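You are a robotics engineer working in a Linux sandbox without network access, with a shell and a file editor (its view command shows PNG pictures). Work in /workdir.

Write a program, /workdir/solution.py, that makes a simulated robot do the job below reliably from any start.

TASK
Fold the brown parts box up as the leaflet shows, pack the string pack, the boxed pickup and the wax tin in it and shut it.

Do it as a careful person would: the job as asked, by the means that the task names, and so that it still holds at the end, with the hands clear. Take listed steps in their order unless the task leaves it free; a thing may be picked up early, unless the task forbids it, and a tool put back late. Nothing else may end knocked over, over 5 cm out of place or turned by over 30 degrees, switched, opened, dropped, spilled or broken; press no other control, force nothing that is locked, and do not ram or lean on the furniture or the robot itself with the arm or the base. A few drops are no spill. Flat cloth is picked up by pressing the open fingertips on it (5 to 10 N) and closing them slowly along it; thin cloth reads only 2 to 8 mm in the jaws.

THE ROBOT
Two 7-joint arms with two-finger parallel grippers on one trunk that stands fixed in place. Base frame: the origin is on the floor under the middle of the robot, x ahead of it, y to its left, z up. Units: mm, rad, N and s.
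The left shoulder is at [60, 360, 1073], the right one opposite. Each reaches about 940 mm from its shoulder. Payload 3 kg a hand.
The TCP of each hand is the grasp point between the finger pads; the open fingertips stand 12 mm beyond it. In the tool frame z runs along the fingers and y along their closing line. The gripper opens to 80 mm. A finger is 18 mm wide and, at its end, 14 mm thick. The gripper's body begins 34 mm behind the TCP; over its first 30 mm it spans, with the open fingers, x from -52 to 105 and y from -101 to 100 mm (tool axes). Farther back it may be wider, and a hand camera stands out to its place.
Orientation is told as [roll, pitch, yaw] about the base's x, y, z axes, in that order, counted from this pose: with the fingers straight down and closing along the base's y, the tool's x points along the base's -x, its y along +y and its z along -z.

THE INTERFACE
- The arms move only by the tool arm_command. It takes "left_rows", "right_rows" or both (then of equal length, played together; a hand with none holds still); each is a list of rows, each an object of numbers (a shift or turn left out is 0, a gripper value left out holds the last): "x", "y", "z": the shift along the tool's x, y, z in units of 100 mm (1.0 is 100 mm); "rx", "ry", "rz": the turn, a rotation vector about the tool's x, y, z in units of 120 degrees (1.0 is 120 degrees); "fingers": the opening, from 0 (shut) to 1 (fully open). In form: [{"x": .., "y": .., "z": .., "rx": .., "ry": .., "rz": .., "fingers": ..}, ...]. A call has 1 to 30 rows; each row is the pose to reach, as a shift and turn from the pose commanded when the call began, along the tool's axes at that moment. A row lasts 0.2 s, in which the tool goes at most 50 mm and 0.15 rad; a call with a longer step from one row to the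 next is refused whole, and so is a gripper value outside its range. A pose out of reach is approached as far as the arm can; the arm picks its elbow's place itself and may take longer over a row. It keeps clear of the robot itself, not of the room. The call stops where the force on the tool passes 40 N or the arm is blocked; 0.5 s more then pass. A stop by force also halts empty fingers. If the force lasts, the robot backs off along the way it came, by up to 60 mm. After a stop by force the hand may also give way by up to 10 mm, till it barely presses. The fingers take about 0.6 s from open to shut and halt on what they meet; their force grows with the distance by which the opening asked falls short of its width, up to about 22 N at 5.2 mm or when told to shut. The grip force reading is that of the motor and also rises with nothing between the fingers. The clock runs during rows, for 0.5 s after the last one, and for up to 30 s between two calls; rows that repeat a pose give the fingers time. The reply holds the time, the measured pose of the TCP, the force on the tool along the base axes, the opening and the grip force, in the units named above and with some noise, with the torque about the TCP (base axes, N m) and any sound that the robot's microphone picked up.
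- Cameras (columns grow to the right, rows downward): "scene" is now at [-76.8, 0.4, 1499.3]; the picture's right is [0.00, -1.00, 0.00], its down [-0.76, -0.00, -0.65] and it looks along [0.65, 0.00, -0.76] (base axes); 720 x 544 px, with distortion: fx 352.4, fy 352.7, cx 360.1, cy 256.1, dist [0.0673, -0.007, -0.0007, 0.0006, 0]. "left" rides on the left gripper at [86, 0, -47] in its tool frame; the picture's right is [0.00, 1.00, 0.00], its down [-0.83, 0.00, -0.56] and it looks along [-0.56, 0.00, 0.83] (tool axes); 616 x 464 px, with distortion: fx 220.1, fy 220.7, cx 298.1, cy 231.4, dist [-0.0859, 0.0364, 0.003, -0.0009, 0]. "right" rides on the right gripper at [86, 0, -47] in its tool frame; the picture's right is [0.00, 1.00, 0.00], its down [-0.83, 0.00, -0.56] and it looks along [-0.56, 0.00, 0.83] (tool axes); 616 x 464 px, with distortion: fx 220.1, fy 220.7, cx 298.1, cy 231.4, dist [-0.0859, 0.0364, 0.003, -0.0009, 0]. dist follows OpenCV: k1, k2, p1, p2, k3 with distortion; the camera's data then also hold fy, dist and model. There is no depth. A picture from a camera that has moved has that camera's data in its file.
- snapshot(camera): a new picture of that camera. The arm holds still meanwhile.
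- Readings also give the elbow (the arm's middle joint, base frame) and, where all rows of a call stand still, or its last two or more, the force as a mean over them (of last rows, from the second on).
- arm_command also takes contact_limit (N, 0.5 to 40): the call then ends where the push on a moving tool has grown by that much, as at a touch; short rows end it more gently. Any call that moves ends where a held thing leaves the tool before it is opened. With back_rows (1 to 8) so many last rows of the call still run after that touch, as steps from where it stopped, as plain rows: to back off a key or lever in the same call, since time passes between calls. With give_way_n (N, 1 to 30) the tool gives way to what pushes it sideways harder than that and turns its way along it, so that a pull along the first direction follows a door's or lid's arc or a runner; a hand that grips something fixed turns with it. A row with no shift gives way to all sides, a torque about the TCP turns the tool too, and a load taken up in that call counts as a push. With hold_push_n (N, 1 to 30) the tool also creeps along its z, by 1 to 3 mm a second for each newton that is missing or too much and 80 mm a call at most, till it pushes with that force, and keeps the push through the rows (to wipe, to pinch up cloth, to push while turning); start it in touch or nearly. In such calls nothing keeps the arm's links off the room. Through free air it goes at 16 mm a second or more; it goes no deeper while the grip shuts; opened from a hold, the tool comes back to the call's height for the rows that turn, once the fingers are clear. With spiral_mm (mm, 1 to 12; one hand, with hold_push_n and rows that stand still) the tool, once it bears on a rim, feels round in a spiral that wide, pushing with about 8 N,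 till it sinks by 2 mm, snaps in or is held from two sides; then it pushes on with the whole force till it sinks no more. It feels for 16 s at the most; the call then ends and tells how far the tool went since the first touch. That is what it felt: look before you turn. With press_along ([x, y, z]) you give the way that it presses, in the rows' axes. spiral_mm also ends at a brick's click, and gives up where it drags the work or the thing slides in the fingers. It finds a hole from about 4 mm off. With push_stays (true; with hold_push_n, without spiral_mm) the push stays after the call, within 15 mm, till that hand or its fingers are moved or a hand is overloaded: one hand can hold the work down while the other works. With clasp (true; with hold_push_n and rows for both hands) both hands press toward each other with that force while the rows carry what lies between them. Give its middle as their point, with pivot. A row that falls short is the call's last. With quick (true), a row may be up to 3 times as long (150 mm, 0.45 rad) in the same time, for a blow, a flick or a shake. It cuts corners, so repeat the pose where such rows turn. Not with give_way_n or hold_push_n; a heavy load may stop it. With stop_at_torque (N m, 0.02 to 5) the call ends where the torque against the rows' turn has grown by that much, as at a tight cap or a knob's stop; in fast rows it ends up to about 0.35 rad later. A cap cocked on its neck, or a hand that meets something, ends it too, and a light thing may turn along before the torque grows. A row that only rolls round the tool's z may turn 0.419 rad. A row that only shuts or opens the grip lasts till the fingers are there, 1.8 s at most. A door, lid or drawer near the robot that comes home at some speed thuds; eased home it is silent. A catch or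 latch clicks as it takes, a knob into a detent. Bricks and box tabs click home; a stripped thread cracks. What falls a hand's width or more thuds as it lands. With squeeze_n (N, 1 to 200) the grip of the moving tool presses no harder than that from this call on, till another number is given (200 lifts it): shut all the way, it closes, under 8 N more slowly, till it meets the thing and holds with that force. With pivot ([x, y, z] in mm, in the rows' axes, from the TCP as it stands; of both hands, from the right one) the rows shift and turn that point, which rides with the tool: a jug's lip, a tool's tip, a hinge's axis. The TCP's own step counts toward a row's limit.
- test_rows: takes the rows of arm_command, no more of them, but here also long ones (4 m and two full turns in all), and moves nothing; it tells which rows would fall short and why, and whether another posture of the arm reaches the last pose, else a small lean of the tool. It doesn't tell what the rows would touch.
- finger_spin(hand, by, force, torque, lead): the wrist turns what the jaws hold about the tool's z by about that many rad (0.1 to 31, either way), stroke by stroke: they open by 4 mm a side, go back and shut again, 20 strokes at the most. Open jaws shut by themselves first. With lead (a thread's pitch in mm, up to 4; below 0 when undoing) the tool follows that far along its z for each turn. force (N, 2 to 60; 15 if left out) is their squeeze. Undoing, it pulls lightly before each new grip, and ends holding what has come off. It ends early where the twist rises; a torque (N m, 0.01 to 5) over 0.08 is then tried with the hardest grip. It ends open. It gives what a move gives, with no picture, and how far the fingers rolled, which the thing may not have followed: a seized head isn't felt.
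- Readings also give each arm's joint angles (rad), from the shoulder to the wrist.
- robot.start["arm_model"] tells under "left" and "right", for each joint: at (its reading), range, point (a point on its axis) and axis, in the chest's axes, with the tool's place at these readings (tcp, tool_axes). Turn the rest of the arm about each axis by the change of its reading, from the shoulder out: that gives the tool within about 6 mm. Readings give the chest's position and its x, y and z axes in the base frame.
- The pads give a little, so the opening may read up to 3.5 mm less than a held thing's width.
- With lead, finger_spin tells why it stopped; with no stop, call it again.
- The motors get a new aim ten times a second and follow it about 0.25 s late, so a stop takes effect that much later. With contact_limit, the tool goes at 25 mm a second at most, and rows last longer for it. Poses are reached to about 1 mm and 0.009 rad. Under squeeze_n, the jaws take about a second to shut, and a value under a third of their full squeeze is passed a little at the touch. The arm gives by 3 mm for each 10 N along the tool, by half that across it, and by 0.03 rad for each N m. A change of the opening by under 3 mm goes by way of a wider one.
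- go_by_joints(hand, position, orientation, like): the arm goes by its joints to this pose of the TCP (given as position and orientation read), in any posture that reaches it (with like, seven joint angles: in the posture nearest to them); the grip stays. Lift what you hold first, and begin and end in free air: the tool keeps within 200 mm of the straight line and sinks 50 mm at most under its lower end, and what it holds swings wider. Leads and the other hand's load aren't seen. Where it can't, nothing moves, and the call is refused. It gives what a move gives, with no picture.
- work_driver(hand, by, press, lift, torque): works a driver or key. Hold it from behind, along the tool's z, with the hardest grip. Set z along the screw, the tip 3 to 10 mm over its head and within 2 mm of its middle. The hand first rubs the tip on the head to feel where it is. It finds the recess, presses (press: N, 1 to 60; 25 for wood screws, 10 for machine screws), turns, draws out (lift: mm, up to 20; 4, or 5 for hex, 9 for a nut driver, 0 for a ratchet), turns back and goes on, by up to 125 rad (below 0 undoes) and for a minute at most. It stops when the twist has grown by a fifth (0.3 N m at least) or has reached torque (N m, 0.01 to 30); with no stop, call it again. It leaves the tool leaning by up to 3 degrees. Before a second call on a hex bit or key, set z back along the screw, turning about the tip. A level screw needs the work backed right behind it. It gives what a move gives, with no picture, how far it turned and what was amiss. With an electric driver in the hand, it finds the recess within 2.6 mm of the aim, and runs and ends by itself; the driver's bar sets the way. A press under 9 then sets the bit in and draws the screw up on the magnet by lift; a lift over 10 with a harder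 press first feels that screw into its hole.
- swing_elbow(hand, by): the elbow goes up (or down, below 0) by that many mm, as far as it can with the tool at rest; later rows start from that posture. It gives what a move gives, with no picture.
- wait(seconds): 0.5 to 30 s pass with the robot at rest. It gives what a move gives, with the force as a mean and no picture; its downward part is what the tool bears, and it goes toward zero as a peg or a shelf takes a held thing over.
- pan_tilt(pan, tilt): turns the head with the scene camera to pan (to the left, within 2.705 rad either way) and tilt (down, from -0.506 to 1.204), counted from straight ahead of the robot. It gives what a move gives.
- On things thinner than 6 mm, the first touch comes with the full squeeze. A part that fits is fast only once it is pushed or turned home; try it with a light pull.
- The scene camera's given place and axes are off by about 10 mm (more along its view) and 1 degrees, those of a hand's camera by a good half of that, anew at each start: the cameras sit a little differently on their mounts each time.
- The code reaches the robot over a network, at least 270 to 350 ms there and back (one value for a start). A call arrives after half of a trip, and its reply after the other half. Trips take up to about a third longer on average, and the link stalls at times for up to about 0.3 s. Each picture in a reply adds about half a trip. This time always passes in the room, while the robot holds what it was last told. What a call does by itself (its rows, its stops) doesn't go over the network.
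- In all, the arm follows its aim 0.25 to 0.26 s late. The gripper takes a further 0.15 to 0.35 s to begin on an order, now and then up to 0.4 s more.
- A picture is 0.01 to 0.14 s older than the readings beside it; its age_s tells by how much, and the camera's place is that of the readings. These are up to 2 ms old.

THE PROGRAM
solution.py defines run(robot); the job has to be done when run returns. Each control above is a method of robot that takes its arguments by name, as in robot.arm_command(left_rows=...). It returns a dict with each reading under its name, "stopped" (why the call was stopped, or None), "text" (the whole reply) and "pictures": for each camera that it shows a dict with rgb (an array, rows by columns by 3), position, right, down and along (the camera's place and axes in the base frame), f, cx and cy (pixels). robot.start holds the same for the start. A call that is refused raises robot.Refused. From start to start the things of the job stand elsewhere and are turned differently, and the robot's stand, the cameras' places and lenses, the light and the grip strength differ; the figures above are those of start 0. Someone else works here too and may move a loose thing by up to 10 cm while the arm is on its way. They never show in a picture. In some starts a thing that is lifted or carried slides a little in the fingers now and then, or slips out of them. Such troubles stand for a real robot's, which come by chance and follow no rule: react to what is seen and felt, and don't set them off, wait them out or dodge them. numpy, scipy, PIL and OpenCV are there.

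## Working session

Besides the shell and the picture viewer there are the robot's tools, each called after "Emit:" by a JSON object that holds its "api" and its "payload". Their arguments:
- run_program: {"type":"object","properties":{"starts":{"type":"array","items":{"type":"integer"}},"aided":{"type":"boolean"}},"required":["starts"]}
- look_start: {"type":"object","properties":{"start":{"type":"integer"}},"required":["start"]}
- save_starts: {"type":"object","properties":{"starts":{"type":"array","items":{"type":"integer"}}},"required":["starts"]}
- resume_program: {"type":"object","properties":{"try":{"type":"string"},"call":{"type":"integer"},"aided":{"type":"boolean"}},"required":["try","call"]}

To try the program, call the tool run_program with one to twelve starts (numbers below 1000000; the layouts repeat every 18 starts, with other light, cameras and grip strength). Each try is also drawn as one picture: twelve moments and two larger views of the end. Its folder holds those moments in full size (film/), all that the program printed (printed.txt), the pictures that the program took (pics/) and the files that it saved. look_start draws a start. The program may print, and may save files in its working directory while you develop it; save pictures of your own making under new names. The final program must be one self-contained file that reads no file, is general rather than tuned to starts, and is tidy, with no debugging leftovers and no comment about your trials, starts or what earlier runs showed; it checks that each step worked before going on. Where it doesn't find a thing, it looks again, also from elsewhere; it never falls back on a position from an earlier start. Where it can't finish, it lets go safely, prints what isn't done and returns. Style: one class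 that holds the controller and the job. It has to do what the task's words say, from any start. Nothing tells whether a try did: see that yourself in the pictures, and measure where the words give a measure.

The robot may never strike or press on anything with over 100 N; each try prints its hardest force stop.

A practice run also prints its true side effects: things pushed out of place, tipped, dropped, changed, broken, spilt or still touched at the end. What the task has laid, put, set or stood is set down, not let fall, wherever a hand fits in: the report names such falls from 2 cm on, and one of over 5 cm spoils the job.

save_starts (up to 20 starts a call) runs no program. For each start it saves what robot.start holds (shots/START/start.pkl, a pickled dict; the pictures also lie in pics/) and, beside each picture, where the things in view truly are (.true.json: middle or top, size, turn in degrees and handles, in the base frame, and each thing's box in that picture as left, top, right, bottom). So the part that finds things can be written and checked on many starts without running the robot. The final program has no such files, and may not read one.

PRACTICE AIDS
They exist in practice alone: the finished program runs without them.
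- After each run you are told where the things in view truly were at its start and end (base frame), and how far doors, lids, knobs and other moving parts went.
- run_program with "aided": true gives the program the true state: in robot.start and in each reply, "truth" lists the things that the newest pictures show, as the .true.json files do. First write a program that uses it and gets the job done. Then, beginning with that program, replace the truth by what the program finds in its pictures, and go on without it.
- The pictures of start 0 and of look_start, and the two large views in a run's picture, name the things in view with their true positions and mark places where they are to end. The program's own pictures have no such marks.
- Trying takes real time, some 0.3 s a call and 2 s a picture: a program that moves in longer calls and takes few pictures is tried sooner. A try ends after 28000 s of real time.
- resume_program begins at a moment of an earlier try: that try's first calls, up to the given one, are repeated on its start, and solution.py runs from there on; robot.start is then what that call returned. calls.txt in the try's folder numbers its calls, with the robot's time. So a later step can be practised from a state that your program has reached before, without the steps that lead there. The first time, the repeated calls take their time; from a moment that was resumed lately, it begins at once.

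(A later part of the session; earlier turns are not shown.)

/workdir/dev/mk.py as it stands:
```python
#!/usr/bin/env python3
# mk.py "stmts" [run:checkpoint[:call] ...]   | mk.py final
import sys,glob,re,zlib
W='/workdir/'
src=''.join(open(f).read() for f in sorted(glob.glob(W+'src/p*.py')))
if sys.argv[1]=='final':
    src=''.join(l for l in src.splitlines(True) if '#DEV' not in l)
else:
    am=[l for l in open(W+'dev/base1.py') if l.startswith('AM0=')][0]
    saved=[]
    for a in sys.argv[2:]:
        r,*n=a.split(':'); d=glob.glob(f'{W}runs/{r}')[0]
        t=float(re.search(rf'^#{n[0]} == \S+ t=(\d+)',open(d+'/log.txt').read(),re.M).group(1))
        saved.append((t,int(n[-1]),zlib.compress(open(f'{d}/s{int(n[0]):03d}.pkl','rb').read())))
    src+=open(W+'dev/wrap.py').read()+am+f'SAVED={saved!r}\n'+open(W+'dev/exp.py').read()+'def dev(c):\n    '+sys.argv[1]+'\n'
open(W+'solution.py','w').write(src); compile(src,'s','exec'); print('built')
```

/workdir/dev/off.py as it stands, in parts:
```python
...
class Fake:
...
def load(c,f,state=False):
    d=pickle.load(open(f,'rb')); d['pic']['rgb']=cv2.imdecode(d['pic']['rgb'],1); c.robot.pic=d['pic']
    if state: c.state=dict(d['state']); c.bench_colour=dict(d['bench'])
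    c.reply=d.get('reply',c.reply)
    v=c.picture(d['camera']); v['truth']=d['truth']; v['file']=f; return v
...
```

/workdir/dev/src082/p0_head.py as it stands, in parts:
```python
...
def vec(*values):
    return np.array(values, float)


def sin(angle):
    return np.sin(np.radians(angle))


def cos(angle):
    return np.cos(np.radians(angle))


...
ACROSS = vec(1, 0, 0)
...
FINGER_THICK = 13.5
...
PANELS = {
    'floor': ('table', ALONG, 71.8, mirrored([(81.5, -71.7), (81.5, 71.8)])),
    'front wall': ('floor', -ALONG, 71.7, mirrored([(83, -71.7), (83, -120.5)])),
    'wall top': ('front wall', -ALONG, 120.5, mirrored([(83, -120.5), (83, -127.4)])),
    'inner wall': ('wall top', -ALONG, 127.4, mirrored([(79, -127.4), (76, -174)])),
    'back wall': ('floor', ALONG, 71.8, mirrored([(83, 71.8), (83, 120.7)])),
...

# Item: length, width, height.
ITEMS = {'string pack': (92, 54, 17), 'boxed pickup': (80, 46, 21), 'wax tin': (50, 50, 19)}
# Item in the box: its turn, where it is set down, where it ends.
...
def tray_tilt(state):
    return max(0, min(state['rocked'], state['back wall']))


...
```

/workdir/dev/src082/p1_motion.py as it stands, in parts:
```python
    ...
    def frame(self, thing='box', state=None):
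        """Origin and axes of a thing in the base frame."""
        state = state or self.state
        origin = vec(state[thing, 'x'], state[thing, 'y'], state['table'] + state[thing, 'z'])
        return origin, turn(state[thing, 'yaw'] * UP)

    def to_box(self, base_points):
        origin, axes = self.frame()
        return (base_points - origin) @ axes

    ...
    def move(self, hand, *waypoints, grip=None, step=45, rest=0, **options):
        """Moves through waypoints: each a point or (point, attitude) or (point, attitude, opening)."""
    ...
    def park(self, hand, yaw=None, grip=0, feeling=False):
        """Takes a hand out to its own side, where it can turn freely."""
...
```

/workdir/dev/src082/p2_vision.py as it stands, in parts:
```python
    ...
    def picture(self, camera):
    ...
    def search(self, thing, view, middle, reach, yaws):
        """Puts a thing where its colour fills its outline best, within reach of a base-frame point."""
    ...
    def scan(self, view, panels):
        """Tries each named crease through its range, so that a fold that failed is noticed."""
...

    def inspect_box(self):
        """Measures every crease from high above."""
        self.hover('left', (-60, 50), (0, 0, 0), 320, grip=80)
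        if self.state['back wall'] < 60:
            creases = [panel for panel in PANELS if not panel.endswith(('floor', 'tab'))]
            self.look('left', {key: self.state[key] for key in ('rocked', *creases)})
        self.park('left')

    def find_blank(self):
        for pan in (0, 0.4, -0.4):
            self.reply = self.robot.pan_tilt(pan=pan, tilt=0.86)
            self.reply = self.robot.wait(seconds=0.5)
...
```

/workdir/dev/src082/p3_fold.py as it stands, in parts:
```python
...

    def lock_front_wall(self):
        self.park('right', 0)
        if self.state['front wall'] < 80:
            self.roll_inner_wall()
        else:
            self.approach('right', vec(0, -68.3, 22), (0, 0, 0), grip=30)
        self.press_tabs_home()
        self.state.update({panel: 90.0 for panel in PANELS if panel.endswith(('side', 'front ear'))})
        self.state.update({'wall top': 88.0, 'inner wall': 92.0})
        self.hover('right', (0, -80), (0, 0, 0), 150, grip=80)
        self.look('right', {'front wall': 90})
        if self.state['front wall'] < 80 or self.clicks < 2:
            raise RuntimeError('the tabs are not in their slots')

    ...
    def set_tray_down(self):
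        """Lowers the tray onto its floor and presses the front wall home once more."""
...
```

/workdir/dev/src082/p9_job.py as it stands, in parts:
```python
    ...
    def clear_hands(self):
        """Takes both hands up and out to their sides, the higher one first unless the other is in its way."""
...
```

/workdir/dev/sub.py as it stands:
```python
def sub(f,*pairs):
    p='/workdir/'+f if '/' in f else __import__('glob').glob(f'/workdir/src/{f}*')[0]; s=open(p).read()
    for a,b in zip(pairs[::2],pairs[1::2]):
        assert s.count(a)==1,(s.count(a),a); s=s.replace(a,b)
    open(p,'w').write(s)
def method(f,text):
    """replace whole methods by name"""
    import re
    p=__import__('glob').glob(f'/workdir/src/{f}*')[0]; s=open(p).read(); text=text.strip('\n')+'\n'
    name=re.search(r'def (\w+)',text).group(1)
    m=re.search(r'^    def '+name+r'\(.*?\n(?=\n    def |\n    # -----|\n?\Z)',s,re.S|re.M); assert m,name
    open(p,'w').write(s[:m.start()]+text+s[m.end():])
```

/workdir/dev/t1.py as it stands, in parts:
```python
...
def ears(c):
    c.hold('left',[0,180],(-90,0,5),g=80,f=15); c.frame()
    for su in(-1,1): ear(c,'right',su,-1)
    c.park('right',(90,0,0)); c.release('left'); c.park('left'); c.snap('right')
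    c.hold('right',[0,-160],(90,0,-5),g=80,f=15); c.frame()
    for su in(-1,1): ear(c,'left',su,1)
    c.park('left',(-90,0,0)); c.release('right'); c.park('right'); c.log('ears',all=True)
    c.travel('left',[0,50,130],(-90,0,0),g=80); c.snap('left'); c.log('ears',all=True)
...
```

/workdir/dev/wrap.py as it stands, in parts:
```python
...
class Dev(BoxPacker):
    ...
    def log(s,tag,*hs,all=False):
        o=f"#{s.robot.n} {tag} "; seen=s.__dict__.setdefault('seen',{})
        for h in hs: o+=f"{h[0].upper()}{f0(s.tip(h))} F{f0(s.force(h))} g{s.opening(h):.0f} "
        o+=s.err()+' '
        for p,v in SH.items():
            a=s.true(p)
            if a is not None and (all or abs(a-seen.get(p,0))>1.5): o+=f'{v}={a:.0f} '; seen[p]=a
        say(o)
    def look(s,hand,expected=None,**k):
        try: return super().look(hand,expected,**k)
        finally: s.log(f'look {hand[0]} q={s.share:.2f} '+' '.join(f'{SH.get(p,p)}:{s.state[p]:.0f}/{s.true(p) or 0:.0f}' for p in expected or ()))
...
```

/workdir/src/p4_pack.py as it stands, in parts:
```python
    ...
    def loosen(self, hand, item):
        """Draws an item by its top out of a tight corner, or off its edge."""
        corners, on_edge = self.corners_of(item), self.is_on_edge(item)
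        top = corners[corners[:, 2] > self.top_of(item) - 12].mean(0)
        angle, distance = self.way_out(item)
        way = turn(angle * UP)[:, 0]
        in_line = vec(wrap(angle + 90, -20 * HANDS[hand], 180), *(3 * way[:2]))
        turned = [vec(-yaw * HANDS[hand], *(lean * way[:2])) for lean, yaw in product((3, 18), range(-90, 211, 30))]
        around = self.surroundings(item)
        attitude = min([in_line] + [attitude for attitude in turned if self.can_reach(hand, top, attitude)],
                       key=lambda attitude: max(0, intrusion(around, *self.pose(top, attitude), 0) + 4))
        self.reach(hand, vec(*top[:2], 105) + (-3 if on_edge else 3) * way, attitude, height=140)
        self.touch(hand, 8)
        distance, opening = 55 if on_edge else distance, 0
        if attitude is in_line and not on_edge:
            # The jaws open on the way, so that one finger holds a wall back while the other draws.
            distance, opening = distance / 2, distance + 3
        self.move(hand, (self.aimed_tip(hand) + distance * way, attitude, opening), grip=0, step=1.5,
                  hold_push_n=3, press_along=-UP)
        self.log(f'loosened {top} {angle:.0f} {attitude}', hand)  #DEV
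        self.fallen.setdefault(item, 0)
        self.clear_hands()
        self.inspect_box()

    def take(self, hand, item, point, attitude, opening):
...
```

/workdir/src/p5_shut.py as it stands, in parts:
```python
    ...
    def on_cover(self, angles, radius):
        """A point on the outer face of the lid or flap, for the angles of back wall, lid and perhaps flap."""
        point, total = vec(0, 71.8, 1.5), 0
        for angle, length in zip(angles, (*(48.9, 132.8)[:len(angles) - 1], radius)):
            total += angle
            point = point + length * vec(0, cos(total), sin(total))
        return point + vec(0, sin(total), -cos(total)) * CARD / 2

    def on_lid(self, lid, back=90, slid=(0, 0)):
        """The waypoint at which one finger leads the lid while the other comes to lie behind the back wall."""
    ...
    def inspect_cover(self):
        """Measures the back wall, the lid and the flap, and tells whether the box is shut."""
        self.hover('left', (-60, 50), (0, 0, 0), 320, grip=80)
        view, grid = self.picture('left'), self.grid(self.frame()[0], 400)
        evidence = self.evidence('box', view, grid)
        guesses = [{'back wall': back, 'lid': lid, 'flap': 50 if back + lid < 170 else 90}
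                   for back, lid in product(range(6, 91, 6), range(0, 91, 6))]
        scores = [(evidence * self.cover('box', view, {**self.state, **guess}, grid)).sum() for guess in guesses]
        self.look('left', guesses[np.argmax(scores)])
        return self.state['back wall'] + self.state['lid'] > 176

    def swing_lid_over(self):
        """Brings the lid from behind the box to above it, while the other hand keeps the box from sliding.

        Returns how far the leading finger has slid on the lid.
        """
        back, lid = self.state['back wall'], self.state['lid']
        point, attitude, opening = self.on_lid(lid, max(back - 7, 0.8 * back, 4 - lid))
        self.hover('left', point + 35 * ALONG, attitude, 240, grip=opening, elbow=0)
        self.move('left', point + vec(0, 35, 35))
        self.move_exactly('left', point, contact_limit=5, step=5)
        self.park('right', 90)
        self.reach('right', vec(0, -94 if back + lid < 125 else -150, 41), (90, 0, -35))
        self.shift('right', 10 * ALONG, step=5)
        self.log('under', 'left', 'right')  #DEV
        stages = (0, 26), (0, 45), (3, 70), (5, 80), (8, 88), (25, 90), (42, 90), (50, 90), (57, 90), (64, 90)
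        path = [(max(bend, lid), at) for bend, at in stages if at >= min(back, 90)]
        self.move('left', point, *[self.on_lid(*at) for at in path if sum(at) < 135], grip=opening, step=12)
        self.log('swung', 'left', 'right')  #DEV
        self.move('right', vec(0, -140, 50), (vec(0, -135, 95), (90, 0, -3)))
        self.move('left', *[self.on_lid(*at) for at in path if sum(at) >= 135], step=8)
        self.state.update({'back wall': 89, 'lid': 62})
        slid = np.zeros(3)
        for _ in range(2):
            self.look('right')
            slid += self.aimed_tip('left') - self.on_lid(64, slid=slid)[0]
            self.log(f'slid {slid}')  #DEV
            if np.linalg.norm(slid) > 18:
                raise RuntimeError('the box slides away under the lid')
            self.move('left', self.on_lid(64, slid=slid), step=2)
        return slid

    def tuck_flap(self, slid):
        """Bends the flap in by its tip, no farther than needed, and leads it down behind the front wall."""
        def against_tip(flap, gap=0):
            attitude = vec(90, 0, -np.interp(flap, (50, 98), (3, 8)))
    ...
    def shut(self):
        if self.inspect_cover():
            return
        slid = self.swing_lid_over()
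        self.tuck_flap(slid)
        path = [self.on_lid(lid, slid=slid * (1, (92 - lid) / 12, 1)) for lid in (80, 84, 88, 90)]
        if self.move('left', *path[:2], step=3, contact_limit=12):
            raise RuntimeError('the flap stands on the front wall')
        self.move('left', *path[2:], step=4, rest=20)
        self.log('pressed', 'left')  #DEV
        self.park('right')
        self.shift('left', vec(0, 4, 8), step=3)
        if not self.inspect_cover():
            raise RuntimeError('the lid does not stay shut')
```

```bash
cd /workdir; cat > /tmp/e.py <<'E'
from sub import *
method('p2','''
    def look(self, hand, expected=None, shapes=()):
        """Finds the box anew with a hand's camera and measures the creases in {panel: expected angle}.

        If the box does not look as expected, it is searched for in that shape and in the other shapes given.
        """
        view = self.picture(hand)
        before = {**self.state, **(expected or {})}
        results = []
        for shape in ({}, {}, *shapes):
            self.state = {**before, **shape}
            if results:
                self.search('box', view, self.frame()[0], 150, before['box', 'yaw'] + np.arange(-48, 49, 3))
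            self.scan(view, expected or ())
            freedom = {panel: 2 for panel in PANELS if self.state[panel] > 5}
            results.append((self.fit('box', [view], {**freedom, **dict.fromkeys(expected or (), 8)}), self.state))
            if results[-1][0] > (0.9 if shapes else 0.65):
                break
        share, self.state = max(results, key=lambda result: result[0])
        if share < 0.4:
            self.state = before
            raise RuntimeError('the box is not seen where it should be')
        return view
''')
method('p2','''
    def inspect_box(self):
        """Measures from high above every crease that can still move."""
        self.hover('left', (-60, 50), (0, 0, 0), 320, grip=80)
        if not self.is_locked():
            self.look('left', {panel: self.state[panel] for panel in PANELS if not panel.endswith(('floor', 'tab'))})
        elif self.state['back wall'] < 60:
            creases = 'rocked', 'back wall', 'lid', 'flap', 'near wing', 'far wing'
            self.look('left', {key: self.state[key] for key in creases}, OPEN_SHAPES)
        self.park('left')
''')
sub('p0','''# Item: length, width, height.
''','''# How the open box can rest once its tray is locked.
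OPEN_SHAPES = [{'rocked': rocked, 'back wall': back, 'lid': lid}
               for rocked, back, lid in ((0, 33, 0), (0, 10, 0), (0, 48, 36), (90, 33, 0))]

# Item: length, width, height.
''')
sub('p3','''    def lock_front_wall(self):
''','''    def is_locked(self):
        return self.clicks >= 2 and self.state['front wall'] >= 80

    def lock_front_wall(self):
''','''        if self.state['front wall'] < 80 or self.clicks < 2:
''','''        if not self.is_locked():
''')
sub('p5','''        self.look('left', guesses[np.argmax(scores)])
''','''        self.look('left', guesses[np.argmax(scores)], [shape for shape in OPEN_SHAPES if not shape['rocked']])
''')
sub('p4','''                return
            self.clear_hands()
''','''                return
            if tray_tilt(self.state) > 10:
                self.set_tray_down()
            self.clear_hands()
''')
E
dev/py /tmp/e.py
sed -i 's/def look(s,hand,expected=None,\*\*k):/def look(s,hand,expected=None,*a,**k):/; s/super().look(hand,expected,\*\*k)/super().look(hand,expected,*a,**k)/' dev/wrap.py
cat > /tmp/d2.py <<'E'
from off import *
import time
out=pickle.load(open('/tmp/insp.pkl','rb'))
rng=np.random.default_rng(1)
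sel=[o for o in out if o[2] and o[2]>40][::2]+[o for o in out if o[2] and 40<o[2]<60]+[o for o in out if o[2] and 5<o[2]<25][:2]+[o for o in out if o[2] and 25<o[2]<40][::12]
class C(BoxPacker):
    def hover(s,*a,**k): pass
    def fit(s,*a,**k): r=super().fit(*a,**k); s.sh.append(round(r,2)); return r
for o in sel:
    line=f"{o[0][-22:]} B{o[2]:.0f} L{o[3]:.0f}"
    for amp in (0,15,50):
        c=C(Fake()); c.sh=[]; v=load(c,o[0],True); b=v['truth']['brown parts box']
        if o[2]<25:
            for p in PANELS:
                if p.endswith(('side','ear','front wall','wall top','inner wall','wing')): c.state[p]=90.
            c.state['rocked']=0
        for k in 'xy': c.state['box',k]+=rng.uniform(-amp,amp)
        c.state['box','yaw']+=rng.uniform(-amp,amp)/5
        try: r=c.inspect_cover()
        except RuntimeError: r='ERR'
        ok=(r==(o[2]+o[3]>176)) and abs(c.state['back wall']+c.state['lid']-o[2]-o[3])<6
        line+=f" | {'' if ok else '***'}{max(c.sh)}/{len(c.sh)} e{np.linalg.norm(c.to_box(np.array(b['centre']))[:2]):.0f} B{c.state['back wall']:.0f} L{c.state['lid']:.0f}"
    print(line)
E
dev/py /tmp/d2.py
```

```text
s/060_start20/v630.pkl B88 L95 | 0.99/1 e1 B86 L91 | 0.99/1 e2 B86 L96 | 0.99/2 e1 B86 L91
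s/061_start42/v642.pkl B88 L95 | 0.98/1 e1 B88 L91 | 0.97/1 e6 B100 L78 | 0.99/3 e1 B88 L95
s/061_start43/v660.pkl B88 L94 | 0.98/1 e1 B87 L92 | 0.98/1 e1 B87 L92 | 0.98/2 e1 B87 L91
s/061_start44/v619.pkl B88 L94 | 0.99/1 e1 B87 L90 | 0.99/1 e1 B86 L102 | 0.99/2 e1 B88 L91
s/061_start45/v665.pkl B88 L94 | 0.99/1 e1 B88 L91 | 0.95/1 e6 B109 L67 | 0.98/2 e5 B96 L90
s/061_start46/v687.pkl B88 L95 | 0.99/1 e1 B86 L92 | 0.97/1 e6 B107 L70 | 0.99/2 e1 B87 L96
s/061_start47/v702.pkl B88 L95 | 0.97/1 e2 B85 L96 | 0.98/1 e1 B87 L97 | 0.96/2 e1 B86 L92
s/061_start48/v637.pkl B88 L95 | 0.99/1 e2 B87 L92 | 0.96/1 e5 B109 L68 | 0.95/2 e5 B106 L70
s/061_start49/v609.pkl B88 L94 | 0.99/1 e1 B87 L92 | 0.96/1 e4 B108 L70 | 0.99/2 e2 B86 L96
s/061_start50/v628.pkl B88 L94 | 0.99/1 e2 B87 L92 | 0.99/1 e3 B86 L102 | 0.98/1 e3 B85 L93
s/061_start51/v670.pkl B88 L94 | 0.99/1 e1 B87 L91 | 0.98/1 e1 B87 L90 | ***0.98/2 e4 B112 L77
s/061_start52/v663.pkl B88 L95 | 0.98/1 e1 B87 L90 | 0.98/1 e1 B87 L90 | 0.98/2 e1 B87 L90
s/061_start53/v662.pkl B88 L95 | 0.99/1 e1 B87 L91 | 0.99/1 e2 B87 L91 | 0.99/3 e1 B88 L90
064_start1001/v635.pkl B88 L94 | 0.99/1 e2 B86 L92 | 0.99/1 e2 B87 L97 | 0.99/1 e2 B86 L92
064_start1004/v639.pkl B88 L94 | 0.99/1 e2 B86 L92 | 0.99/1 e2 B86 L92 | 0.99/2 e2 B86 L92
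064_start1006/v637.pkl B88 L95 | 0.99/1 e1 B87 L90 | 0.99/1 e1 B87 L90 | 0.99/1 e1 B86 L102
064_start1007/v627.pkl B88 L94 | 0.98/1 e1 B88 L90 | 0.98/1 e1 B88 L90 | 0.98/2 e1 B88 L91
s/064_start29/v659.pkl B88 L94 | 0.98/1 e2 B86 L93 | 0.99/1 e2 B86 L92 | 0.98/1 e2 B86 L92
s/064_start45/v653.pkl B88 L93 | 0.98/1 e1 B87 L91 | 0.98/1 e2 B87 L91 | ***0.98/2 e5 B113 L78
74_start1007/v1203.pkl B88 L95 | 0.98/1 e0 B87 L90 | 0.98/1 e0 B87 L91 | ***0.97/2 e6 B113 L84
079_start3007/v651.pkl B88 L95 | 0.98/1 e1 B87 L92 | ***0.98/1 e2 B85 L108 | 0.95/2 e6 B106 L72
079_start3010/v626.pkl B88 L94 | 0.99/1 e1 B87 L90 | 0.94/1 e7 B110 L67 | 0.99/1 e2 B86 L92
079_start3011/v631.pkl B50 L42 | 0.97/1 e1 B51 L41 | 0.98/1 e1 B49 L42 | 0.97/5 e1 B50 L41
079_start3011/v667.pkl B88 L95 | 0.98/1 e1 B87 L92 | 0.98/2 e5 B112 L76 | 0.98/2 e1 B87 L92
079_start3012/v642.pkl B88 L95 | 0.98/1 e2 B87 L92 | 0.98/1 e3 B86 L102 | 0.98/1 e3 B86 L92
079_start3013/v650.pkl B88 L94 | 0.98/1 e2 B86 L92 | 0.98/1 e3 B85 L93 | 0.98/1 e3 B86 L96
079_start3014/v619.pkl B89 L93 | 0.99/1 e0 B88 L91 | 0.99/2 e0 B88 L91 | ***0.98/2 e4 B107 L84
079_start3015/v658.pkl B88 L94 | 0.98/1 e1 B87 L91 | 0.98/1 e1 B86 L96 | ***0.95/1 e6 B100 L113
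079_start3016/v638.pkl B88 L95 | 0.98/1 e1 B86 L92 | 0.98/1 e2 B85 L96 | 0.98/2 e1 B86 L92
079_start3017/v636.pkl B88 L94 | 0.99/1 e2 B87 L91 | 0.98/1 e3 B86 L96 | 0.99/2 e2 B86 L92
079_start3019/v673.pkl B88 L95 | ***0.98/1 e1 B86 L90 | 0.98/1 e1 B86 L96 | ***0.99/2 e1 B86 L84
079_start3020/v619.pkl B88 L95 | 0.97/1 e2 B86 L92 | 0.99/1 e2 B86 L92 | ***0.98/2 e3 B85 L90
079_start3022/v638.pkl B88 L95 | 0.98/1 e1 B88 L91 | 0.98/1 e1 B87 L91 | ***0.98/2 e6 B113 L78
081_start3014/v619.pkl B88 L93 | 0.99/1 e1 B86 L92 | 0.99/1 e1 B87 L91 | 0.98/1 e1 B86 L96
079_start3011/v631.pkl B50 L42 | 0.97/1 e1 B51 L41 | 0.97/1 e1 B51 L41 | 0.98/1 e2 B47 L45
079_start3011/v632.pkl B50 L42 | 0.97/1 e1 B51 L41 | 0.97/1 e1 B52 L40 | ***0.69/5 e2 B80 L3
085_start5011/v535.pkl B14 L-3 | 0.99/3 e1 B11 L1 | ***0.93/2 e2 B-5 L24 | 0.96/2 e1 B2 L14
085_start5011/v583.pkl B16 L-2 | 1.0/1 e1 B13 L1 | 1.0/1 e1 B12 L2 | 1.0/2 e2 B12 L2
s/060_start20/v592.pkl B32 L-1 | 1.0/1 e2 B28 L4 | 1.0/1 e2 B30 L1 | 0.99/1 e1 B25 L8
s/061_start47/v563.pkl B34 L-1 | 0.99/1 e1 B28 L6 | 0.99/1 e1 B30 L2 | 0.99/1 e1 B26 L8
s/061_start51/v634.pkl B34 L-1 | 0.99/1 e1 B30 L4 | 0.99/1 e2 B24 L10 | 0.99/2 e1 B31 L2
064_start1007/v588.pkl B32 L-1 | 1.0/1 e1 B28 L3 | 0.99/1 e0 B29 L3 | 1.0/2 e1 B28 L3
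067_start1007/v655.pkl B32 L-1 | 0.99/1 e0 B29 L3 | 0.99/1 e0 B23 L9 | 0.99/1 e0 B30 L1
069_start1007/v687.pkl B32 L-1 | 0.98/1 e0 B26 L4 | 0.99/1 e0 B26 L5 | 0.99/2 e0 B26 L4
070_start1007/v890.pkl B32 L-1 | 0.99/1 e1 B28 L3 | 1.0/1 e1 B24 L8 | 0.99/1 e0 B25 L7
073_start1007/v962.pkl B32 L-1 | 1.0/1 e0 B28 L3 | 0.99/1 e0 B28 L3 | 0.99/1 e1 B21 L12
079_start3011/v584.pkl B32 L-1 | 1.0/1 e1 B26 L6 | 1.0/1 e1 B23 L10 | 1.0/1 e1 B26 L6
079_start3017/v597.pkl B33 L-1 | 1.0/1 e2 B29 L3 | 1.0/1 e2 B30 L2 | 1.0/2 e2 B30 L2
```

```bash
cd /workdir; cat > /tmp/e.py <<'E'
from sub import *
sub('p5','''        self.look('left', guesses[np.argmax(scores)], [shape for shape in OPEN_SHAPES if not shape['rocked']])
        return self.state['back wall'] + self.state['lid'] > 176
''','''        shapes = [{**shape, 'flap': 50} for shape in OPEN_SHAPES if not shape['rocked']]
        self.look('left', guesses[np.argmax(scores)], shapes)
        return self.state['back wall'] + self.state['lid'] > 174
''','''self.on_lid(lid, max(back - 7, 0.8 * back, 4 - lid))''','''self.on_lid(lid, back - min(7, (back + lid) / 4.5))''',
'''        path = [(max(bend, lid), at) for bend, at in stages if at >= min(back, 90)]
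''','''        path = [(max(bend, lid), at) for bend, at in stages if at >= min(back, 90)]
''')
E
dev/py /tmp/e.py; dev/mk.py "c.shift('left',-12*UP,step=4); c.log('low','left',all=True); c.clear_hands(); c.inspect_box(); go(c,'pack_boxed_pickup')" "083_start5011:536:527"
```

```text
built
```

Emit:
{"api": "resume_program", "payload": {"try": "082_start5011", "call": 527, "aided": true}}

```text
start 5011: the program ran to its end; ended at 1501 s after 202 calls; force stops 4, the hardest at 56 N; side effects: none; picture: runs/086_start5011/film.png
truly, at the start (base frame, mm): brown parts box middle [432.0, 134.0, 741.0], turned 16.0 degrees; string pack middle [568.0, -157.0, 748.0], turned -14.0 degrees; brown parts box inside top [432.0, 136.0, 743.0], turned 16.0 degrees; boxed pickup middle [619.0, 281.0, 750.0], turned 109.0 degrees; wax tin middle [601.0, -40.0, 749.0], turned -105.0 degrees; brown parts box inner wall middle [474.0, -11.0, 741.0], turned to 0.0 degrees (shut 90.0, open 0.0); brown parts box wall top middle [466.0, 15.0, 741.0], turned to -0.0 degrees (shut 90.0, open 0.0); brown parts box right back ear middle [508.0, 255.0, 741.0], turned to 0.0 degrees (shut 90.0, open 0.0); brown parts box right front ear middle [561.0, 70.0, 741.0], turned to -0.0 degrees (shut 90.0, open 0.0); brown parts box right lid wing middle [472.0, 344.0, 741.0], turned to 0.0 degrees (shut 90.0, open 0.0); brown parts box front wall middle [459.0, 42.0, 741.0], turned to -0.0 degrees (shut 90.0, open 0.0); brown parts box right side middle [534.0, 163.0, 741.0], turned to -0.0 degrees (shut 90.0, open 0.0); brown parts box back wall middle [406.0, 227.0, 741.0], turned to -0.0 degrees (shut 90.0, open 0.0); brown parts box lid middle [381.0, 314.0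, 741.0], turned to 0.0 degrees (shut 90.0, open 0.0); brown parts box left front ear middle [357.0, 12.0, 741.0], turned to -0.0 degrees (shut 90.0, open 0.0); brown parts box lid flap middle [357.0, 398.0, 741.0], turned to 0.0 degrees (shut 90.0, open 0.0)
truly, at the end (base frame, mm): brown parts box middle [417.0, -31.0, 741.0], turned -3.0 degrees; string pack middle [373.0, -24.0, 751.0], turned 87.0 degrees; brown parts box inside top [417.0, -29.0, 743.0], turned -3.0 degrees; boxed pickup middle [445.0, 4.0, 753.0], turned 176.0 degrees; wax tin middle [442.0, -53.0, 752.0], turned -161.0 degrees; brown parts box lid flap middle [427.0, 140.0, 897.0], turned to 51.2 degrees (shut 90.0, open 0.0); brown parts box lid middle [426.0, 117.0, 820.0], turned to 38.8 degrees (shut 90.0, open 0.0); brown parts box right lid wing middle [501.0, 97.0, 831.0], turned to 91.4 degrees (shut 90.0, open 0.0); brown parts box left lid wing middle [349.0, 106.0, 831.0], turned to 92.5 degrees (shut 90.0, open 0.0); brown parts box wall top middle [413.0, -99.0, 791.0], turned to 89.3 degrees (shut 90.0, open 0.0); brown parts box front wall middle [413.0, -103.0, 766.0], turned to 89.4 degrees (shut 90.0, open 0.0); brown parts box inner wall middle [413.0, -96.0, 766.0], turned to 89.9 degrees (shut 90.0, open 0.0); pin block middle [718.0, 565.0, 749.0], turned -90.0 degrees; brown parts box back wall middle [423.0, 63.0, 751.0], turned to 23.2 degrees (shut 90.0, open 0.0); brown parts box right side middle [499.0, -36.0, 766.0], turned to 89.3 degrees (shut 90.0, open 0.0); brown parts box right back ear middle [475.0, 33.0, 766.0], turned to 91.6 degrees (shut 90.0, open 0.0)
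truly, parts that move: brown parts box inner wall turns from 90 (shut) to 0 (open) degrees: 0 at the start, 0 to 89.9 on the way, 89.9 at the end; brown parts box wall top turns from 90 (shut) to 0 (open) degrees: -0 at the start, -0 to 90.3 on the way, 89.3 at the end; brown parts box right back ear turns from 90 (shut) to 0 (open) degrees: 0 at the start, 0 to 92.7 on the way, 91.6 at the end; brown parts box right front ear turns from 90 (shut) to 0 (open) degrees: -0 at the start, -0 to 89.6 on the way, 89.6 at the end; brown parts box right lid wing turns from 90 (shut) to 0 (open) degrees: 0 at the start, 0 to 91.6 on the way, 91.4 at the end; brown parts box front wall turns from 90 (shut) to 0 (open) degrees: -0 at the start, -0 to 89.8 on the way, 89.4 at the end; brown parts box right side turns from 90 (shut) to 0 (open) degrees: -0 at the start, -0 to 89.3 on the way, 89.3 at the end; brown parts box back wall turns from 90 (shut) to 0 (open) degrees: -0 at the start, -0 to 50.7 on the way, 23.2 at the end
shut: stopped in row 30 (left hand): the force on the tool passed its limit at 56 N (the readings are from after the stop); the commanded pose is now the measured one
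shut: something is in the way
shut: something is in the way
shut: stopped in row 5 (left hand): the force on the tool passed its limit at 40 N (the readings are from after the stop); the commanded pose is now the measured one
shut: stopped in row 5 (left hand): the force on the tool passed its limit at 40 N (the readings are from after the stop); the commanded pose is now the measured one
shut: stopped in row 6 (left hand): the force on the tool passed its limit at 40 N (the readings are from after the stop); the commanded pose is now the measured one
FAILED shut
```

```bash
cd /workdir; cp dev/final_082.py solution.py; d=$(ls -d runs/086*); cat $d/log.txt | grep -v -E ' spot | carried ' | cut -c1-200
```

```text
#528 low L[163 192 11] F[0 1 10] g63 box[-28.0 -55.6]y-7.2t5 Ns=90 Fs=89 NBe=92 FBe=90 T=90 B=9 Lid=-3 Nw=92 Fw=92 Fl=50 
#535 look l q=0.91 rocked:1/0 B:12/14 Lid:-4/-3 Fl:27/50 Nw:92/92 Fw:85/92 box[0.9 0.2]y0.6 B=14 
#539 grip boxed pickup left [161.9 249.2  11.2] [-78.3   5.2   9.3] box[0.9 0.2]y0.6 
#550 gripped 46.0 [-79.8   5.5   9.1] L[164 252 11] F[1 0 -0] g46 box[0.9 0.2]y0.6 
#553 look l q=0.87  box[2.1 -1.5]y0.3 
#553 in hand 0.41 slid [1.8 0.  0. ] true[35 12 64] err[-0.1 -1.0 -3.1] y1 tilt10 L[33 11 76] F[0 0 -2] g46 box[2.1 -1.5]y0.3 
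#556 down L[27 13 22] F[-0 0 -1] g46 box[2.1 -1.5]y0.3 
#569 look l q=0.82  box[0.5 -2.0]y0.3 
#574 == pack_boxed_pickup t=1210 real=60 J=0.31l4 l5:1.3/0.36 r5:0.2/0.71 box[0.5 -2.0]y0.3 Ns=89 NFe=90 F=89 T=90 I=89 Lid=-3 Nw=92 Fw=92 Fl=50 
#575 grip wax tin right [186.5 -12.6   6. ] [-0.  0.  0.] box[0.5 -2.0]y0.3 
#586 gripped 48.1 [-0.3  0.   0. ] R[189 -14 6] F[0 1 0] g48 box[0.5 -2.0]y0.3 
#589 look r q=0.71  box[0.2 -0.9]y-0.2 
#589 in hand 0.94 slid [-0.4  0.5 -0. ] true[28 -17 65] err[-0.5 1.2 1.3] tilt1 R[28 -19 72] F[-0 1 -0] g48 box[0.2 -0.9]y-0.2 
#593 down R[28 -22 9] F[1 -1 -0] g48 box[0.2 -0.9]y-0.2 
#599 look r q=0.92  box[1.4 0.0]y0.2 
#604 == pack_wax_tin t=1265 real=92 J=0.08r7 l5:0.2/0.71 r5:-0.7/0.29 box[1.4 0.0]y0.2 Ns=89 NFe=90 F=89 T=90 I=89 Lid=-3 Nw=92 Fw=92 Fl=50 
#609 look l q=0.99 B:12/14 Lid:1/-3 Fl:45/0 box[0.6 0.0]y0.4 
#622 under L[-0 271 26] F[1 -0 -0] g0 R[0 -83 41] F[0 -0 -0] g0 box[0.6 0.0]y0.4 
   !#623 stopped in row 30 (left hand): the force on the tool passed its limit at 56 N (the readings are from after the stop); the commanded pose is now the measured one
TROUBLE RuntimeError('stopped in row 30 (left hand): the force on the tool passed its limit at 56 N (the readings are from after ['shut:1699', 'swing_lid_over:1648', 'move:308', 'play:276']
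#623 at L[5 72 94] F[-0 0 3] g76 R[1 -90 41] F[0 -2 1] g0 box[4.0 -9.9]y-1.3 Ns=89 Fs=89 NFe=90 NBe=100 FBe=93 F=90 T=90 I=90 B=48 Lid=70 Nw=92 Fw=91 Fl=51 
#633 look l q=0.97 rocked:-1/0 B:15/22 Lid:45/38 Fl:49/51 Nw:72/92 Fw:91/91 box[0.2 -0.8]y0.2 NBe=93 B=22 Lid=38 
#641 look l q=0.98 B:19/22 Lid:42/38 Fl:50/51 box[0.7 -0.7]y0.3 
TROUBLE RuntimeError('something is in the way') ['shut:1699', 'swing_lid_over:1641', 'move_exactly:326']
#645 at L[1 213 45] F[-2 -0 4] g76 R[56 -366 200] F[-0 -1 0] g0 box[0.7 -0.7]y0.3 Ns=89 Fs=89 NBe=93 FBe=92 T=89 I=90 B=22 Lid=38 Nw=92 Fw=91 Fl=51 
#653 look l q=0.98 rocked:-1/0 B:21/23 Lid:41/38 Fl:50/51 Nw:78/92 Fw:93/91 box[0.7 -0.5]y0.2 
#661 look l q=0.97 B:20/23 Lid:41/38 Fl:50/51 box[0.7 -0.3]y0.2 
TROUBLE RuntimeError('something is in the way') ['shut:1699', 'swing_lid_over:1641', 'move_exactly:326']
#665 at L[1 213 46] F[0 -0 -1] g76 R[55 -366 200] F[0 -0 0] g0 box[0.7 -0.3]y0.2 Ns=89 Fs=89 NBe=93 FBe=92 T=89 I=90 B=23 Lid=38 Nw=92 Fw=91 Fl=51 
#673 look l q=0.97 rocked:-1/0 B:22/23 Lid:40/38 Fl:50/51 Nw:78/92 Fw:94/91 box[0.7 -0.6]y0.1 
#681 look l q=0.97 B:21/23 Lid:40/38 Fl:50/51 box[0.6 -0.2]y0.2 
   !#685 stopped in row 5 (left hand): the force on the tool passed its limit at 40 N (the readings are from after the stop); the commanded pose is now the measured one
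TROUBLE RuntimeError('stopped in row 5 (left hand): the force on the tool passed its limit at 40 N (the readings are from after  ['shut:1699', 'swing_lid_over:1641', 'move_exactly:325', 'move:308', 'p
#685 at L[1 211 45] F[0 -0 1] g76 R[55 -365 200] F[-1 0 -0] g0 box[0.6 -0.2]y0.2 Ns=89 Fs=89 NBe=93 FBe=92 T=89 I=90 B=23 Lid=38 Nw=92 Fw=91 Fl=51 
#693 look l q=0.96 rocked:-1/0 B:23/23 Lid:40/38 Fl:50/51 Nw:78/92 Fw:95/91 box[0.5 -0.8]y0.1 
#701 look l q=0.97 B:23/23 Lid:38/38 Fl:52/51 box[0.8 -0.5]y0.2 
   !#705 stopped in row 5 (left hand): the force on the tool passed its limit at 40 N (the readings are from after the stop); the commanded pose is now the measured one
TROUBLE RuntimeError('stopped in row 5 (left hand): the force on the tool passed its limit at 40 N (the readings are from after  ['shut:1699', 'swing_lid_over:1641', 'move_exactly:325', 'move:308', 'p
#705 at L[-1 210 46] F[-1 -0 1] g75 R[56 -366 200] F[1 -0 0] g0 box[0.8 -0.5]y0.2 Ns=89 Fs=89 NBe=93 FBe=92 T=89 I=90 B=23 Lid=38 Nw=92 Fw=91 Fl=51 
#713 look l q=0.96 rocked:-1/0 B:22/23 Lid:40/39 Fl:50/51 Nw:78/92 Fw:94/91 box[0.8 -0.5]y0.1 
#721 look l q=0.92 B:25/23 Lid:34/39 Fl:58/51 box[0.7 -0.4]y0.3 
   !#725 stopped in row 6 (left hand): the force on the tool passed its limit at 40 N (the readings are from after the stop); the commanded pose is now the measured one
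TROUBLE RuntimeError('stopped in row 6 (left hand): the force on the tool passed its limit at 40 N (the readings are from after  ['shut:1699', 'swing_lid_over:1641', 'move_exactly:325', 'move:308', 'p
#725 at L[0 209 45] F[-1 1 0] g76 R[56 -365 200] F[1 -0 -0] g0 box[0.7 -0.4]y0.3 Ns=89 Fs=89 NBe=93 FBe=92 T=89 I=90 B=23 Lid=39 Nw=92 Fw=91 Fl=51 
```

```bash
cd /workdir; sed -n '/== pack_wax_tin/,$p' runs/079_start3011/log.txt | cut -c1-170
```

```text
#580 == pack_wax_tin t=1180 real=889 J=0.32l4 l5:0.2/0.70 r5:-0.6/0.50 box[1.6 0.2]y-0.4 Ns=89 Fs=89 NFe=90 NBe=91 FBe=89 T=90 B=32 Lid=-1 Nw=91 Fw=92 Fl=52 
#585 look l q=1.00 B:28/32 Lid:3/-1 Fl:51/52 box[1.0 0.3]y0.1 
#598 under L[0 256 65] F[-0 -0 0] g0 R[-0 -84 40] F[1 -1 0] g0 box[1.0 0.3]y0.1 
#599 swung L[0 52 72] F[-1 1 2] g77 R[-0 -84 40] F[-1 0 0] g0 box[0.7 -1.7]y0.1 B=90 Lid=39 
#602 look r q=0.99  box[1.4 0.0]y-0.2 Lid=61 
#602 slid [1.5 4.7 0. ] box[1.4 0.0]y-0.2 
#604 look r q=0.97  box[1.3 -0.3]y-0.1 Lid=64 
#604 slid [1.4 5.3 0. ] box[1.3 -0.3]y-0.1 
#607 ready L[2 46 57] F[-1 1 1] g76 R[1 -118 85] F[-0 -0 0] g0 box[1.3 -0.3]y-0.1 
#608 tucked L[2 46 57] F[0 2 2] g76 R[2 -69 60] F[-1 -3 -0] g0 box[1.3 -0.3]y-0.1 Fl=99 
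#609 past L[2 45 53] F[1 1 1] g76 R[2 -69 60] F[-0 -2 0] g0 box[1.3 -0.3]y-0.1 B=88 Lid=72 
#610 on face L[2 44 53] F[-0 1 0] g76 R[1 -67 69] F[-1 -2 1] g0 box[1.4 0.7]y-0.1 NBe=89 B=86 Lid=76 Fl=90 
#611 both L[2 45 53] F[-3 5 8] g77 R[1 -68 59] F[-0 -6 6] g0 box[0.6 1.8]y-0.1 
#612 entered L[3 44 54] F[-5 6 15] g77 R[1 -68 58] F[1 -7 4] g0 box[0.6 1.8]y-0.1 B=88 Lid=74 Fl=94 
#613 eased L[3 44 53] F[-3 4 13] g77 R[1 -74 55] F[1 -0 0] g0 box[1.6 1.6]y-0.7 
#614 left it L[3 44 53] F[-2 5 13] g77 R[-0 -145 65] F[1 -0 -0] g0 box[1.6 1.6]y-0.7 
TROUBLE RuntimeError('the flap does not go in') ['shut:1672', 'tuck_flap:1666']
#614 at L[3 44 53] F[-2 5 13] g77 R[-0 -145 65] F[1 -0 -0] g0 box[1.6 1.6]y-0.7 Ns=89 Fs=89 NBe=90 FBe=90 F=89 T=90 I=89 B=89 Lid=74 Nw=91 Fw=91 Fl=95 
#632 look l q=0.97 B:51/50 Lid:41/42 Fl:57/56 box[0.8 1.1]y-0.4 B=50 Lid=42 Fl=56 
#642 under L[-1 145 51] F[-0 0 0] g76 R[0 -84 42] F[-0 1 -0] g0 box[0.8 1.1]y-0.4 
#643 swung L[1 50 73] F[0 2 -0] g76 R[-0 -84 42] F[-0 -1 0] g0 box[-0.0 -3.8]y-0.4 B=85 Lid=48 
#646 look r q=0.95  box[1.2 -0.2]y-0.5 Lid=68 
#646 slid [0.6 5.8 0. ] box[1.2 -0.2]y-0.5 
#648 look r q=0.97  box[1.3 -0.0]y-0.5 B=87 
#648 slid [ 0.6  5.9 -0. ] box[1.3 -0.0]y-0.5 
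#651 ready L[2 45 57] F[0 1 0] g76 R[1 -118 83] F[0 -1 -0] g0 box[1.3 -0.0]y-0.5 
#652 tucked L[3 45 57] F[-0 2 1] g76 R[1 -68 59] F[-1 -2 -0] g0 box[1.3 -0.0]y-0.5 Lid=70 Fl=96 
#653 past L[2 44 52] F[0 0 2] g76 R[1 -68 59] F[0 -1 1] g0 box[0.3 0.1]y-0.5 Lid=76 
#654 on face L[2 44 52] F[1 2 0] g76 R[1 -66 68] F[-1 -3 1] g0 box[0.3 0.1]y-0.5 
#655 both L[2 43 49] F[-0 3 2] g76 R[2 -66 55] F[0 -4 1] g0 box[0.4 1.1]y-0.5 Lid=80 Fl=98 
#656 entered L[2 44 47] F[0 2 0] g76 R[2 -65 55] F[-0 -3 0] g0 box[0.6 2.1]y-0.5 Lid=83 Fl=92 
#657 eased L[2 43 47] F[0 1 0] g76 R[2 -72 55] F[-0 -0 -0] g0 box[0.6 2.1]y-0.5 
#658 left it L[2 43 47] F[-0 0 -0] g76 R[1 -143 64] F[-0 -0 0] g0 box[0.4 1.1]y-0.5 
#660 pressed L[1 41 47] F[0 1 2] g75 box[-0.7 0.3]y-1.0 Lid=94 
#668 look l q=0.98 B:87/88 Lid:92/95 Fl:90/85 box[-0.0 0.6]y-0.2 Fl=85 
#673 == shut t=1349 real=1002 J=0.32l4 l5:1.8/0.33 r5:0.9/0.28 box[-0.0 0.6]y-0.2 Ns=89 Fs=89 NBe=90 FBe=90 F=89 T=89 I=90 B=88 Lid=95 Nw=91 Fw=91 Fl=85 
```

```bash
cd /workdir; cat > /tmp/e.py <<'E'
from sub import *
method('p5','''
    def on_lid(self, lid, back=90, slid=(0, 0), by_end=False):
        """The waypoint at which one finger leads the lid while the other comes to lie behind the back wall.

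        By its end, the lid is led with the fingers shut.
        """
        total = back + lid
        if by_end:
            radius, opening = np.interp(total, (30, 45, 73, 132), (142, 120, 112, 120)), 0
        elif lid < 30:
            radius = np.interp(total, (30, 45, 73, 96, 132), (142, 120, 110, 92, 69))
            opening = np.interp(total, (73, 96), (0, 76))
        else:
            radius, opening = np.interp(total, (96, 132), (57, 69)) - 0.9 * slid[1], 76
        lean = np.interp(total, (5, 25, 132, 154, 166, 182), (26, 52, 52, 31, 24, 5)) + min(1.1 * slid[1], 13)
        leading = opening / 2 + FINGER_THICK * np.clip((180 - total - lean) / 20, 0, 1)
        point = self.on_cover((back, lid), radius) + vec(0, cos(lean), -sin(lean)) * leading
        return point + slid[0] * ACROSS, vec(0, 4, lean), opening
''')
sub('p5','''    def swing_lid_over(self):
        """Brings the lid from behind the box to above it, while the other hand keeps the box from sliding.

        Returns how far the leading finger has slid on the lid.
        """
        back, lid = self.state['back wall'], self.state['lid']
        point, attitude, opening = self.on_lid(lid, back - min(7, (back + lid) / 4.5))
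''','''    def get_behind_lid(self, back, lid, by_end=False):
        """Puts one hand behind the open lid, and the other where it keeps the box from sliding."""
        start = point, attitude, opening = self.on_lid(lid, back - min(7, (back + lid) / 4.5), by_end=by_end)
''','''        self.log('under', 'left', 'right')  #DEV
        stages = (0, 26), (0, 45), (3, 70)''','''        self.log('under', 'left', 'right')  #DEV
        return start

    def restore_back_wall(self):
        """Creases the back wall anew if it has been pressed down, or else the wings would land on the back ears."""
        back, lid = self.state['back wall'], self.state['lid']
        if back > np.interp(lid, (0, 12, 36), (28, 16, 40)):
            return
        path = [self.get_behind_lid(back, lid, by_end=True)]
        path += [self.on_lid(max(bend, lid), at, by_end=True)
                 for bend, at in ((0, 26), (0, 45), (8, 65), (24, 78), (45, 88)) if at > back]
        for at in path[1:]: self.move('left', at, step=12); self.log('restore', 'left', 'right')  #DEV
        self.move('left', *path[::-1], step=12)
        self.clear_hands()
        self.inspect_cover()

    def swing_lid_over(self):
        """Brings the lid from behind the box to above it. Returns how far the leading finger has slid on it."""
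        back, lid = self.state['back wall'], self.state['lid']
        start = self.get_behind_lid(back, lid)
        stages = (0, 45), (3, 70)''',
'''        self.move('left', point, *[self.on_lid(*at) for at in path if sum(at) < 135], grip=opening, step=12)
''','''        for at in [at for at in path if sum(at) < 135]: self.move('left', start, self.on_lid(*at), step=12); start = self.on_lid(*at); self.log(f'swing {at}', 'left', 'right')  #DEV
''',
'''        slid = self.swing_lid_over()
''','''        self.restore_back_wall()
        slid = self.swing_lid_over()
''')
E
dev/py /tmp/e.py; dev/mk.py "c.shift('left',-12*UP,step=4); c.log('low','left',all=True); c.clear_hands(); c.inspect_box(); go(c,'pack_boxed_pickup')" "083_start5011:536:527"
```

```text
built
```

Emit:
{"api": "resume_program", "payload": {"try": "082_start5011", "call": 527, "aided": true}}

```text
start 5011: the program ran to its end; ended at 1637 s after 277 calls; force stops 6, the hardest at 46 N; side effects: none; picture: runs/087_start5011/film.png
truly, at the start (base frame, mm): brown parts box middle [432.0, 134.0, 741.0], turned 16.0 degrees; string pack middle [568.0, -157.0, 748.0], turned -14.0 degrees; brown parts box inside top [432.0, 136.0, 743.0], turned 16.0 degrees; boxed pickup middle [619.0, 281.0, 750.0], turned 109.0 degrees; wax tin middle [601.0, -40.0, 749.0], turned -105.0 degrees; brown parts box inner wall middle [474.0, -11.0, 741.0], turned to 0.0 degrees (shut 90.0, open 0.0); brown parts box wall top middle [466.0, 15.0, 741.0], turned to -0.0 degrees (shut 90.0, open 0.0); brown parts box right back ear middle [508.0, 255.0, 741.0], turned to 0.0 degrees (shut 90.0, open 0.0); brown parts box right front ear middle [561.0, 70.0, 741.0], turned to -0.0 degrees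 (shut 90.0, open 0.0); brown parts box right lid wing middle [472.0, 344.0, 741.0], turned to 0.0 degrees (shut 90.0, open 0.0); brown parts box front wall middle [459.0, 42.0, 741.0], turned to -0.0 degrees (shut 90.0, open 0.0); brown parts box right side middle [534.0, 163.0, 741.0], turned to -0.0 degrees (shut 90.0, open 0.0); brown parts box back wall middle [406.0, 227.0, 741.0], turned to -0.0 degrees (shut 90.0, open 0.0); brown parts box lid middle [381.0, 314.0, 741.0], turned to 0.0 degrees (shut 90.0, open 0.0); brown parts box left front ear middle [357.0, 12.0, 741.0], turned to -0.0 degrees (shut 90.0, open 0.0); brown parts box lid flap middle [357.0, 398.0, 741.0], turned to 0.0 degrees (shut 90.0, open 0.0)
truly, at the end (base frame, mm): brown parts box middle [430.0, -73.0, 741.0], turned -14.0 degrees; string pack middle [375.0, -76.0, 751.0], turned 77.0 degrees; brown parts box inside top [430.0, -71.0, 743.0], turned -14.0 degrees; boxed pickup middle [464.0, -71.0, 753.0], turned 155.0 degrees; wax tin middle [445.0, -116.0, 752.0], turned -172.0 degrees; brown parts box lid flap middle [473.0, 103.0, 892.0], turned to 51.0 degrees (shut 90.0, open 0.0); brown parts box wall top middle [413.0, -139.0, 791.0], turned to 85.1 degrees (shut 90.0, open 0.0); brown parts box front wall middle [412.0, -142.0, 766.0], turned to 89.4 degrees (shut 90.0, open 0.0); brown parts box inner wall middle [414.0, -136.0, 767.0], turned to 94.0 degrees (shut 90.0, open 0.0); brown parts box left lid wing middle [387.0, 80.0, 829.0], turned to 86.7 degrees (shut 90.0, open 0.0); brown parts box lid middle [466.0, 75.0, 817.0], turned to 35.4 degrees (shut 90.0, open 0.0); brown parts box right side middle [509.0, -92.0, 766.0], turned to 89.0 degrees (shut 90.0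, open 0.0); pin block middle [718.0, 565.0, 749.0], turned -90.0 degrees; brown parts box right lid wing middle [538.0, 43.0, 829.0], turned to 88.0 degrees (shut 90.0, open 0.0); brown parts box left side middle [350.0, -53.0, 766.0], turned to 89.1 degrees (shut 90.0, open 0.0); brown parts box back wall middle [452.0, 19.0, 751.0], turned to 22.5 degrees (shut 90.0, open 0.0)
truly, parts that move: brown parts box inner wall turns from 90 (shut) to 0 (open) degrees: 0 at the start, 0 to 94 on the way, 94 at the end; brown parts box wall top turns from 90 (shut) to 0 (open) degrees: -0 at the start, -0 to 90.3 on the way, 85.1 at the end; brown parts box right back ear turns from 90 (shut) to 0 (open) degrees: 0 at the start, 0 to 91.7 on the way, 91.6 at the end; brown parts box right front ear turns from 90 (shut) to 0 (open) degrees: -0 at the start, -0 to 89.6 on the way, 89.6 at the end; brown parts box right lid wing turns from 90 (shut) to 0 (open) degrees: 0 at the start, 0 to 93.1 on the way, 88 at the end; brown parts box front wall turns from 90 (shut) to 0 (open) degrees: -0 at the start, -0 to 90.5 on the way, 89.4 at the end; brown parts box right side turns from 90 (shut) to 0 (open) degrees: -0 at the start, -0 to 89.3 on the way, 89 at the end; brown parts box back wall turns from 90 (shut) to 0 (open) degrees: -0 at the start, -0 to 65.1 on the way, 22.5 at the end
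shut: stopped in row 7 (left hand): the force on the tool passed its limit at 42 N (the readings are from after the stop); the commanded pose is now the measured one
shut: stopped in row 6 (left hand): the force on the tool passed its limit at 43 N (the readings are from after the stop); the commanded pose is now the measured one
shut: stopped in row 4 (left hand): the force on the tool passed its limit at 46 N (the readings are from after the stop); the commanded pose is now the measured one
shut: stopped in row 4 (left hand): the force on the tool passed its limit at 44 N (the readings are from after the stop); the commanded pose is now the measured one
shut: stopped in row 4 (left hand): the force on the tool passed its limit at 46 N (the readings are from after the stop); the commanded pose is now the measured one
shut: stopped in row 4 (left hand): the force on the tool passed its limit at 41 N (the readings are from after the stop); the commanded pose is now the measured one
FAILED shut
```

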